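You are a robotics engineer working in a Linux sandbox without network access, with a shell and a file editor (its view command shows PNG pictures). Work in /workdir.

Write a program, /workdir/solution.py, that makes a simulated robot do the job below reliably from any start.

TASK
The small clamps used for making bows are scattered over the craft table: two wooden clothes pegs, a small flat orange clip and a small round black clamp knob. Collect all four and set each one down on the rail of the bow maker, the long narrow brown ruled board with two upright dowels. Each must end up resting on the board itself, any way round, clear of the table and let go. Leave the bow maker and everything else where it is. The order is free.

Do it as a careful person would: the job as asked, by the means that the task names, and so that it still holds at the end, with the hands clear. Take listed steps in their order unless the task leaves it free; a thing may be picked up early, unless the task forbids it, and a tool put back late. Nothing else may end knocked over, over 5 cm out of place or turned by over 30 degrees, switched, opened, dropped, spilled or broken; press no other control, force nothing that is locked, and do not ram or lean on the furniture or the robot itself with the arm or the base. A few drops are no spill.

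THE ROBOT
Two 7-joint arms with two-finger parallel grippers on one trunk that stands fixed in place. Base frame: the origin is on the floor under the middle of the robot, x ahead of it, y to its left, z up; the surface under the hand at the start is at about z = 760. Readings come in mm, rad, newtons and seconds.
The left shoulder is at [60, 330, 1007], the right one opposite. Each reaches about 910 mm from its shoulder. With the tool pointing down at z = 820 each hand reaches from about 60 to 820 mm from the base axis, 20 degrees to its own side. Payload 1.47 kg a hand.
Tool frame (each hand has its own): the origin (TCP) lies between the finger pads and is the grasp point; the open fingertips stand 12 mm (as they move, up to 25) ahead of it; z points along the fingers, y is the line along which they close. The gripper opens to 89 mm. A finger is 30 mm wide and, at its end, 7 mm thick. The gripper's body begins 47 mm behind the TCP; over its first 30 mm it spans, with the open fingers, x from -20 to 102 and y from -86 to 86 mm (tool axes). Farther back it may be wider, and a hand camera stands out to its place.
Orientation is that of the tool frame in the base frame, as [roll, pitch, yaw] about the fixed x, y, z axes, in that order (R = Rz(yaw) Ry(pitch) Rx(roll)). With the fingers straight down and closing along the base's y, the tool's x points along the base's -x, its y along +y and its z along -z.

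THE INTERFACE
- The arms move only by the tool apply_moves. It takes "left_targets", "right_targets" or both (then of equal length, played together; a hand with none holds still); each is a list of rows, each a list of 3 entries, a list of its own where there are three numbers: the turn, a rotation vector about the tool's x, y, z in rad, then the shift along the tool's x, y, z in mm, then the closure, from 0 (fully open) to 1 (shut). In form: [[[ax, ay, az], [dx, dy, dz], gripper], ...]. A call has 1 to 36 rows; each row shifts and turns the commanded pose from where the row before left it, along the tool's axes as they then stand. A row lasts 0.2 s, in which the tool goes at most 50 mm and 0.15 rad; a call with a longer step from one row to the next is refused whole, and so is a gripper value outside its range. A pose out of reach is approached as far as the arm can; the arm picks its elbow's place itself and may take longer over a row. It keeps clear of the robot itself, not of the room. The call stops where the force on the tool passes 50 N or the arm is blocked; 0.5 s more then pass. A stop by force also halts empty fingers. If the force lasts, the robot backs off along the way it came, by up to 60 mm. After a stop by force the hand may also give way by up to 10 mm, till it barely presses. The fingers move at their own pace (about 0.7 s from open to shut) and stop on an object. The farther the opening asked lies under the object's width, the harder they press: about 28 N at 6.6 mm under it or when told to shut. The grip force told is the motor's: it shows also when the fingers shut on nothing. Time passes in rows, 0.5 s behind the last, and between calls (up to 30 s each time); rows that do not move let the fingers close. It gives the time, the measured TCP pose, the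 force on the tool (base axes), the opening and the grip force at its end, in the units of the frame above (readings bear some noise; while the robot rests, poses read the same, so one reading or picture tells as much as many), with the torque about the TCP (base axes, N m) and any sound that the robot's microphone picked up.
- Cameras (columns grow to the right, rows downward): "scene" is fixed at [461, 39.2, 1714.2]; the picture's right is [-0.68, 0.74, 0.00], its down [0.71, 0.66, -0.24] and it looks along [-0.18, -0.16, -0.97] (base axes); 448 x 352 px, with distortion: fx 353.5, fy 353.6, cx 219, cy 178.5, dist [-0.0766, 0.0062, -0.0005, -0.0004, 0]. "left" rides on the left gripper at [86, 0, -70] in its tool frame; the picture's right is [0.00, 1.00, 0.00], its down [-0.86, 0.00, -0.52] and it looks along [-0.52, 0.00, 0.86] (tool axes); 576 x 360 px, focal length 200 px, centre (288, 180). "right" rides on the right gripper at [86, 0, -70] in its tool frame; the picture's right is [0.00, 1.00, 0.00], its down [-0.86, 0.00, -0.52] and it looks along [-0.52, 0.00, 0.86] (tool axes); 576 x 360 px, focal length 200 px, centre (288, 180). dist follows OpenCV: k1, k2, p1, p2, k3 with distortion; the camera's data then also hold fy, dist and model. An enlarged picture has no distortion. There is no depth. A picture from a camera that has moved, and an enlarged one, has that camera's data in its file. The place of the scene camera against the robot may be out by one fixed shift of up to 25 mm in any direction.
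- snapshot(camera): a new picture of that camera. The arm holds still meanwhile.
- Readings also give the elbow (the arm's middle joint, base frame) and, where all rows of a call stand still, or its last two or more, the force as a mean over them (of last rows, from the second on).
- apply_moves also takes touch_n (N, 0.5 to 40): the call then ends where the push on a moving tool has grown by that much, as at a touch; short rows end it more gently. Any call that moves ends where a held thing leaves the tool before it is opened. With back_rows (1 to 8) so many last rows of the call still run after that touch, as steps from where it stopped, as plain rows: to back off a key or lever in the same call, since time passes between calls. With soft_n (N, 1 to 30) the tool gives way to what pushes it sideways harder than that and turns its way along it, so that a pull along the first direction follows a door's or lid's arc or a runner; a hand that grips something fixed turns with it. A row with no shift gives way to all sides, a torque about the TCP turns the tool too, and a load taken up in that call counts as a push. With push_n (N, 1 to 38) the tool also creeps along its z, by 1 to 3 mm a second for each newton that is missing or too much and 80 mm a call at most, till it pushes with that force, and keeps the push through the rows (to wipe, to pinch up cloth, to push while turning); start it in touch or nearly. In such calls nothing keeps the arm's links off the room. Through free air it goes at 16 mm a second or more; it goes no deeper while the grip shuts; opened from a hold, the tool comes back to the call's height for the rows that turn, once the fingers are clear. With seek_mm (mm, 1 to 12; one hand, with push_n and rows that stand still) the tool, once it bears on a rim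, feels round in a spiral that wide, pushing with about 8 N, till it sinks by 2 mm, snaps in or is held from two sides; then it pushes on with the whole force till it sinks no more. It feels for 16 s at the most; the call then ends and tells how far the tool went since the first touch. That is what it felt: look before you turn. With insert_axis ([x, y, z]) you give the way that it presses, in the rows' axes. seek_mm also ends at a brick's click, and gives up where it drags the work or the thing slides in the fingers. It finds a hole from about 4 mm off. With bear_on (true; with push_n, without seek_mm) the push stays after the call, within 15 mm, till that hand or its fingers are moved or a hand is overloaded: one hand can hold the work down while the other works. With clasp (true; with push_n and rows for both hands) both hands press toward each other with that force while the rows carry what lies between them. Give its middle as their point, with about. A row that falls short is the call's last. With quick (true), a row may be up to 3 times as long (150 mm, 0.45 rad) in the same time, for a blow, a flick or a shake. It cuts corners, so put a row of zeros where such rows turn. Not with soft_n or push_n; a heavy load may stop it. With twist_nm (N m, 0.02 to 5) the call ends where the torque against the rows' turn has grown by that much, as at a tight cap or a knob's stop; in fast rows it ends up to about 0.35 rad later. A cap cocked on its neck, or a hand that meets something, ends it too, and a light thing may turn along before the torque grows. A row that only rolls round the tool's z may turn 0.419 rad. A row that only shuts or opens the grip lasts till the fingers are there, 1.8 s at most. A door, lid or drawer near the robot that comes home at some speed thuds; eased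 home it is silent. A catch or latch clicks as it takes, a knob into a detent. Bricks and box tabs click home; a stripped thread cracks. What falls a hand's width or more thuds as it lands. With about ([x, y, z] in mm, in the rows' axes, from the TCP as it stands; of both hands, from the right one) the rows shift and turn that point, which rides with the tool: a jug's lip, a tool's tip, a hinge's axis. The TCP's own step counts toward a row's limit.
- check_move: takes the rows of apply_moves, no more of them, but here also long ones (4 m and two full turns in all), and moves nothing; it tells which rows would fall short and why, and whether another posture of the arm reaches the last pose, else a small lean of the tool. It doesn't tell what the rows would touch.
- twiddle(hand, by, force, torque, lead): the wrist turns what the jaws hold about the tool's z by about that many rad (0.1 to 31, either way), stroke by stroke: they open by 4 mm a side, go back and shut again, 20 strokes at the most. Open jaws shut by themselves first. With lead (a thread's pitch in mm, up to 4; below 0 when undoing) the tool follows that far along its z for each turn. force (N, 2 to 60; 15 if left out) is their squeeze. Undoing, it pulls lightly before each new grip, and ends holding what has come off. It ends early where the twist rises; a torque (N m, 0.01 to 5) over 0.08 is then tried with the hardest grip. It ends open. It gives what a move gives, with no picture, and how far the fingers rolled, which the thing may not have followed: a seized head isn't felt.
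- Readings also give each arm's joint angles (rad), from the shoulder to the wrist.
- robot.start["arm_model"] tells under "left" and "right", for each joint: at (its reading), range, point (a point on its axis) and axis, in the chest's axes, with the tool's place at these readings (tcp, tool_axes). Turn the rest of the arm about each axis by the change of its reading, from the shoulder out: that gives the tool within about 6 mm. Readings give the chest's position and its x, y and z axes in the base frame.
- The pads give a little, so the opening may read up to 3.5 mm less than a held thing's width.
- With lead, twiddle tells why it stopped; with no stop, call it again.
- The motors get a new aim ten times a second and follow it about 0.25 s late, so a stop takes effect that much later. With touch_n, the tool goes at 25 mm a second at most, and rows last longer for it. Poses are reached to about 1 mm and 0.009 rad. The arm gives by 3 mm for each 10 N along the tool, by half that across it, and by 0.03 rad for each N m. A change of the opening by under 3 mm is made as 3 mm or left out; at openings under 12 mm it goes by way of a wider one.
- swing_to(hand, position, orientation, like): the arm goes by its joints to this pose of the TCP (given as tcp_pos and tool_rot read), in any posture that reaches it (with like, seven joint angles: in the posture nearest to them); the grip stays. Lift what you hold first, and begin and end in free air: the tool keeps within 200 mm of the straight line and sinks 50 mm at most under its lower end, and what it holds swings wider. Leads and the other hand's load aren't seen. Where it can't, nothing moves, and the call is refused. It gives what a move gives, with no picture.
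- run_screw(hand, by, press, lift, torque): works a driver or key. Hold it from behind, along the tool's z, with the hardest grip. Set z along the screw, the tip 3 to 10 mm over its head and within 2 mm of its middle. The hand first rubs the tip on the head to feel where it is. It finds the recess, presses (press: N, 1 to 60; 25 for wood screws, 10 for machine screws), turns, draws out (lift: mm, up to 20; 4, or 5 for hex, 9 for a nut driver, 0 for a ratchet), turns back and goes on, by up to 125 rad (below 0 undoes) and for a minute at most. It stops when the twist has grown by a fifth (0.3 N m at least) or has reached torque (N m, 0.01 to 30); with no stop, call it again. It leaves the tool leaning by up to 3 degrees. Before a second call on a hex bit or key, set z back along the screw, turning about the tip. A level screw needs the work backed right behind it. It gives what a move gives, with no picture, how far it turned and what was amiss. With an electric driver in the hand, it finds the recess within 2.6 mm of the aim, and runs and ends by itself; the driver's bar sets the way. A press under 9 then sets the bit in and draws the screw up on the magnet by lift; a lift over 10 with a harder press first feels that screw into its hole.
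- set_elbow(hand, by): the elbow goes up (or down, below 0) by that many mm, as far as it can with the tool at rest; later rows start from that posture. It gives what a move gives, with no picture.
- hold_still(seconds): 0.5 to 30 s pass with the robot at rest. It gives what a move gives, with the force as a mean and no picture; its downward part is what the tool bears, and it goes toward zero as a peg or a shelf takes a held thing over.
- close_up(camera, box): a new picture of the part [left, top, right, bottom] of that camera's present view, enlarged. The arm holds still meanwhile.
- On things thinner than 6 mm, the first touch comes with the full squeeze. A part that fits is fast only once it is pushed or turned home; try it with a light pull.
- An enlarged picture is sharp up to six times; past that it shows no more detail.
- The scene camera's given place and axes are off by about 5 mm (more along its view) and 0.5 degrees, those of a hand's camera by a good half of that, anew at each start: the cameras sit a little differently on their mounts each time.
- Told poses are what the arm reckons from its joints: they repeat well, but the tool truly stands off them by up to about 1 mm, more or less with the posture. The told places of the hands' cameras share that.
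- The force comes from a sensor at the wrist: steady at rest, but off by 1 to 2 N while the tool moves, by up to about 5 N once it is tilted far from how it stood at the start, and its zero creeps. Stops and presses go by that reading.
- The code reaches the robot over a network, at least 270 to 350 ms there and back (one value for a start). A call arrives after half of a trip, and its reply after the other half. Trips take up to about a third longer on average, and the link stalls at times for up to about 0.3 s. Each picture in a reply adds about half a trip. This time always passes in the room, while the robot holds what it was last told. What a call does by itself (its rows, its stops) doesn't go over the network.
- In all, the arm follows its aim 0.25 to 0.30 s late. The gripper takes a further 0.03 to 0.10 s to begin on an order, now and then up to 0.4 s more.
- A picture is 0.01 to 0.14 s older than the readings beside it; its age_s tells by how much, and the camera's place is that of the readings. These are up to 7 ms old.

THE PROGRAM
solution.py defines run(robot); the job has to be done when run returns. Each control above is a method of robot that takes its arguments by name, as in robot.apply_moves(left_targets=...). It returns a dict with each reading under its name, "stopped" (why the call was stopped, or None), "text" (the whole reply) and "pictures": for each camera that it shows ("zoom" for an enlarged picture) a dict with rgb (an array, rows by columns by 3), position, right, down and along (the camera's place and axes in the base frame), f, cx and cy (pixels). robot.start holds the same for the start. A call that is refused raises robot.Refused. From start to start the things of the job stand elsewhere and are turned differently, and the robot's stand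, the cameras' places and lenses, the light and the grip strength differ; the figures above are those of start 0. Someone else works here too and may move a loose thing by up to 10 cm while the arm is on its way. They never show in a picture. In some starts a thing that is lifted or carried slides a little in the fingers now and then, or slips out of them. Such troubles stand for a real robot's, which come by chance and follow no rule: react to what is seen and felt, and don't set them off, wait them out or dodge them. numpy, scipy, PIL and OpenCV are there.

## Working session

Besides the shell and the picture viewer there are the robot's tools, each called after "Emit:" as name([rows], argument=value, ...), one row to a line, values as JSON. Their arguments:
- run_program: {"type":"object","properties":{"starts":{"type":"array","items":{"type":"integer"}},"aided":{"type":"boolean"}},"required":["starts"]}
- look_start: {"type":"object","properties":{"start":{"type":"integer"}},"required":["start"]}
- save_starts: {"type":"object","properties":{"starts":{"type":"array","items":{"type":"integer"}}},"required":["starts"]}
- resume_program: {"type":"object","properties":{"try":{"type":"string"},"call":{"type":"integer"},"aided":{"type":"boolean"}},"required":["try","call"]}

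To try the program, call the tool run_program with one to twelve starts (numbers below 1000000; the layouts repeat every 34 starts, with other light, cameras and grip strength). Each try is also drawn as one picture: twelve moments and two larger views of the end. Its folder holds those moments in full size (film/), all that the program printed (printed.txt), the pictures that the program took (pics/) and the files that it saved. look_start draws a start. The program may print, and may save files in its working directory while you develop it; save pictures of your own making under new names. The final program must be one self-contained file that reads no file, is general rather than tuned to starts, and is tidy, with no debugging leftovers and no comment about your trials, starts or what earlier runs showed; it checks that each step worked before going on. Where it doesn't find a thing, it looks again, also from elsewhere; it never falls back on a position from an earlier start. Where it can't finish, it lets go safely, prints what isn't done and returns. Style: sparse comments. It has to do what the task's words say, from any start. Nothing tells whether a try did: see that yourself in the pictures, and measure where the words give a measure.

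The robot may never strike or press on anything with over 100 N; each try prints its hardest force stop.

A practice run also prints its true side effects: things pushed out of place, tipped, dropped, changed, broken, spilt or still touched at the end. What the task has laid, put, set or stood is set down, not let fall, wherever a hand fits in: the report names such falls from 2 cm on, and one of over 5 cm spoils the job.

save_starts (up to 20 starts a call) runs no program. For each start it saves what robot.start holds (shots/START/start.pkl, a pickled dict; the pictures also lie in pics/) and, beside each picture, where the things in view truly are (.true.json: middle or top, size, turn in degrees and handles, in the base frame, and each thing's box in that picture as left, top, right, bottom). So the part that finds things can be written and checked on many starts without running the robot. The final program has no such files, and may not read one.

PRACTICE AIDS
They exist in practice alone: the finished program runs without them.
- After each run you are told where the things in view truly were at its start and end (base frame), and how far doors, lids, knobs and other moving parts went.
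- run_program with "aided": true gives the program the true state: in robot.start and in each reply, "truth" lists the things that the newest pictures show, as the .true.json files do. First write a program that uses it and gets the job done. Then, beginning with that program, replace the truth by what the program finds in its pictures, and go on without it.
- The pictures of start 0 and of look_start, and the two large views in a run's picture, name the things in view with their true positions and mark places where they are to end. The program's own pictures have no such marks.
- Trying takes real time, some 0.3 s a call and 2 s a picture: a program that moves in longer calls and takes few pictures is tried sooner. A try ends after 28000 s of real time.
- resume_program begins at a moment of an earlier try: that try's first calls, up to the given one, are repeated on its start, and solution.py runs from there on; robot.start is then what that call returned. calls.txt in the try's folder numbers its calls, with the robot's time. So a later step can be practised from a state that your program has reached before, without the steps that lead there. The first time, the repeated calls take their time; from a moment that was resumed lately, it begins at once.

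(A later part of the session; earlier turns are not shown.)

View /workdir/dev/s7672.png

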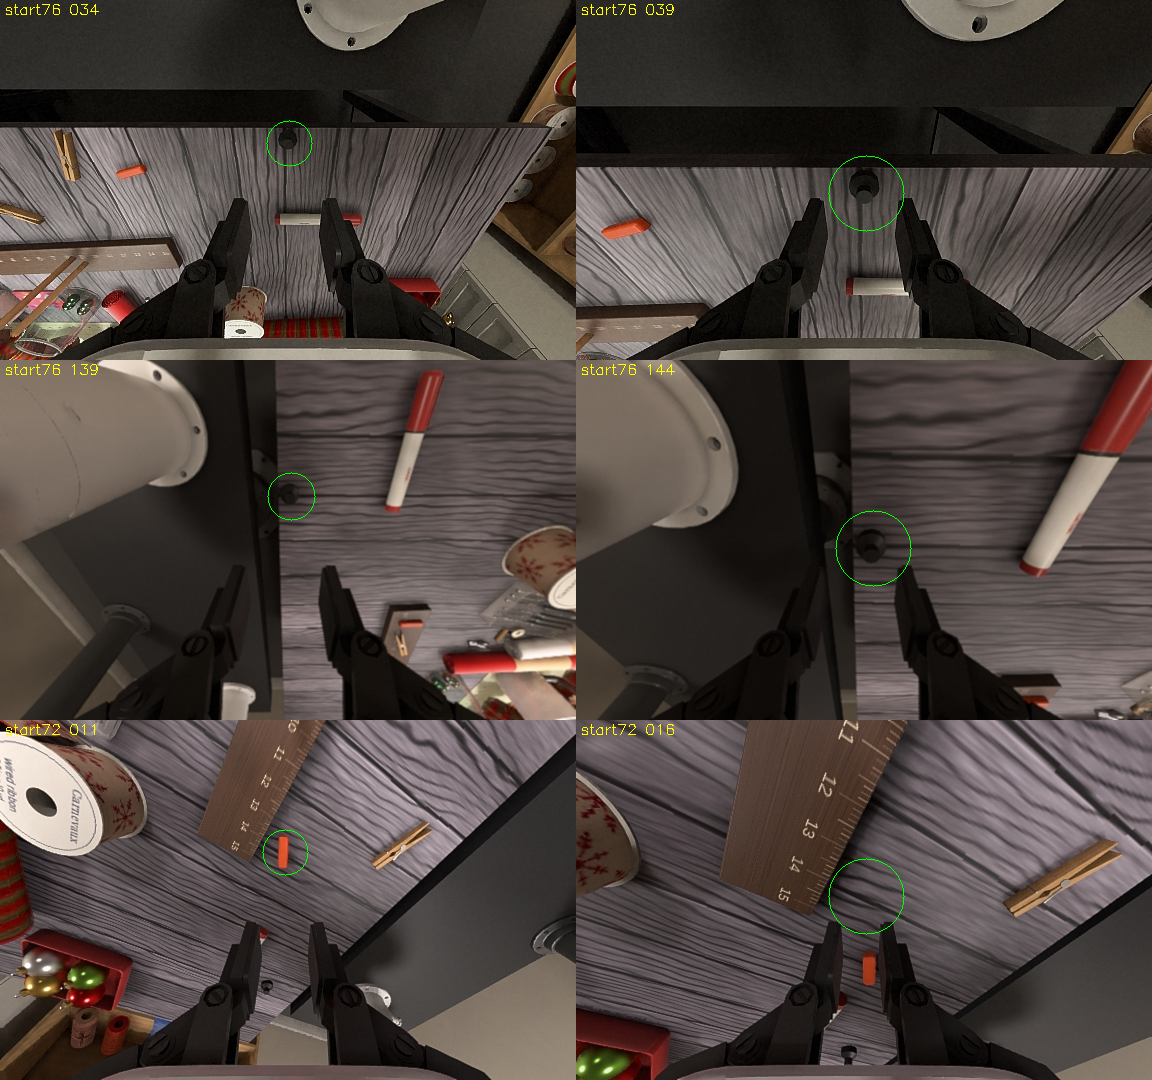

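```bash
cd /workdir && sed -n '8,17p;24,38p' runs/010_start76/calls.txt; echo ...; sed -n '110,122p' runs/010_start76/calls.txt; cat runs/009_start*/printed.txt runs/010_start*/printed.txt | sort | uniq -c; grep -l slipped runs/009_start*/printed.txt runs/010_start*/printed.txt
```

```text
8 13.7 s apply_moves
9 14.2 s snapshot
10 14.8 s check_move
11 15.9 s apply_moves
12 21.2 s apply_moves
13 21.6 s snapshot
14 22.9 s apply_moves
15 26.9 s apply_moves
16 28.4 s apply_moves
17 29.7 s apply_moves
24 39.6 s snapshot
25 41.9 s check_move
26 44.0 s apply_moves
27 44.5 s snapshot
28 45.2 s check_move
29 46.3 s apply_moves
30 51.7 s apply_moves
31 52.1 s snapshot
32 53.4 s apply_moves
33 56.0 s apply_moves
34 58.3 s apply_moves
35 60.4 s apply_moves
36 62.0 s swing_to
37 62.4 s snapshot
38 63.0 s snapshot
...
110 186.2 s snapshot
111 187.9 s check_move
112 191.9 s apply_moves
113 192.3 s snapshot
114 192.9 s check_move
115 194.1 s apply_moves
116 199.5 s apply_moves
117 199.9 s snapshot
118 201.4 s apply_moves
119 205.4 s apply_moves
120 206.9 s apply_moves
121 208.2 s apply_moves
122 208.8 s check_move
     24 All four clamps lie on the rail.
      1 Looking again: missed the clip
      1 Looking again: the clip does not look right from close by
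      3 Looking again: the clip slipped out
      1 Looking again: the fingers met something over the knob
      2 Looking again: the knob does not look right from close by
      5 Looking again: the peg slipped out
runs/009_start62/printed.txt
runs/009_start64/printed.txt
runs/009_start67/printed.txt
runs/010_start70/printed.txt
runs/010_start76/printed.txt
```

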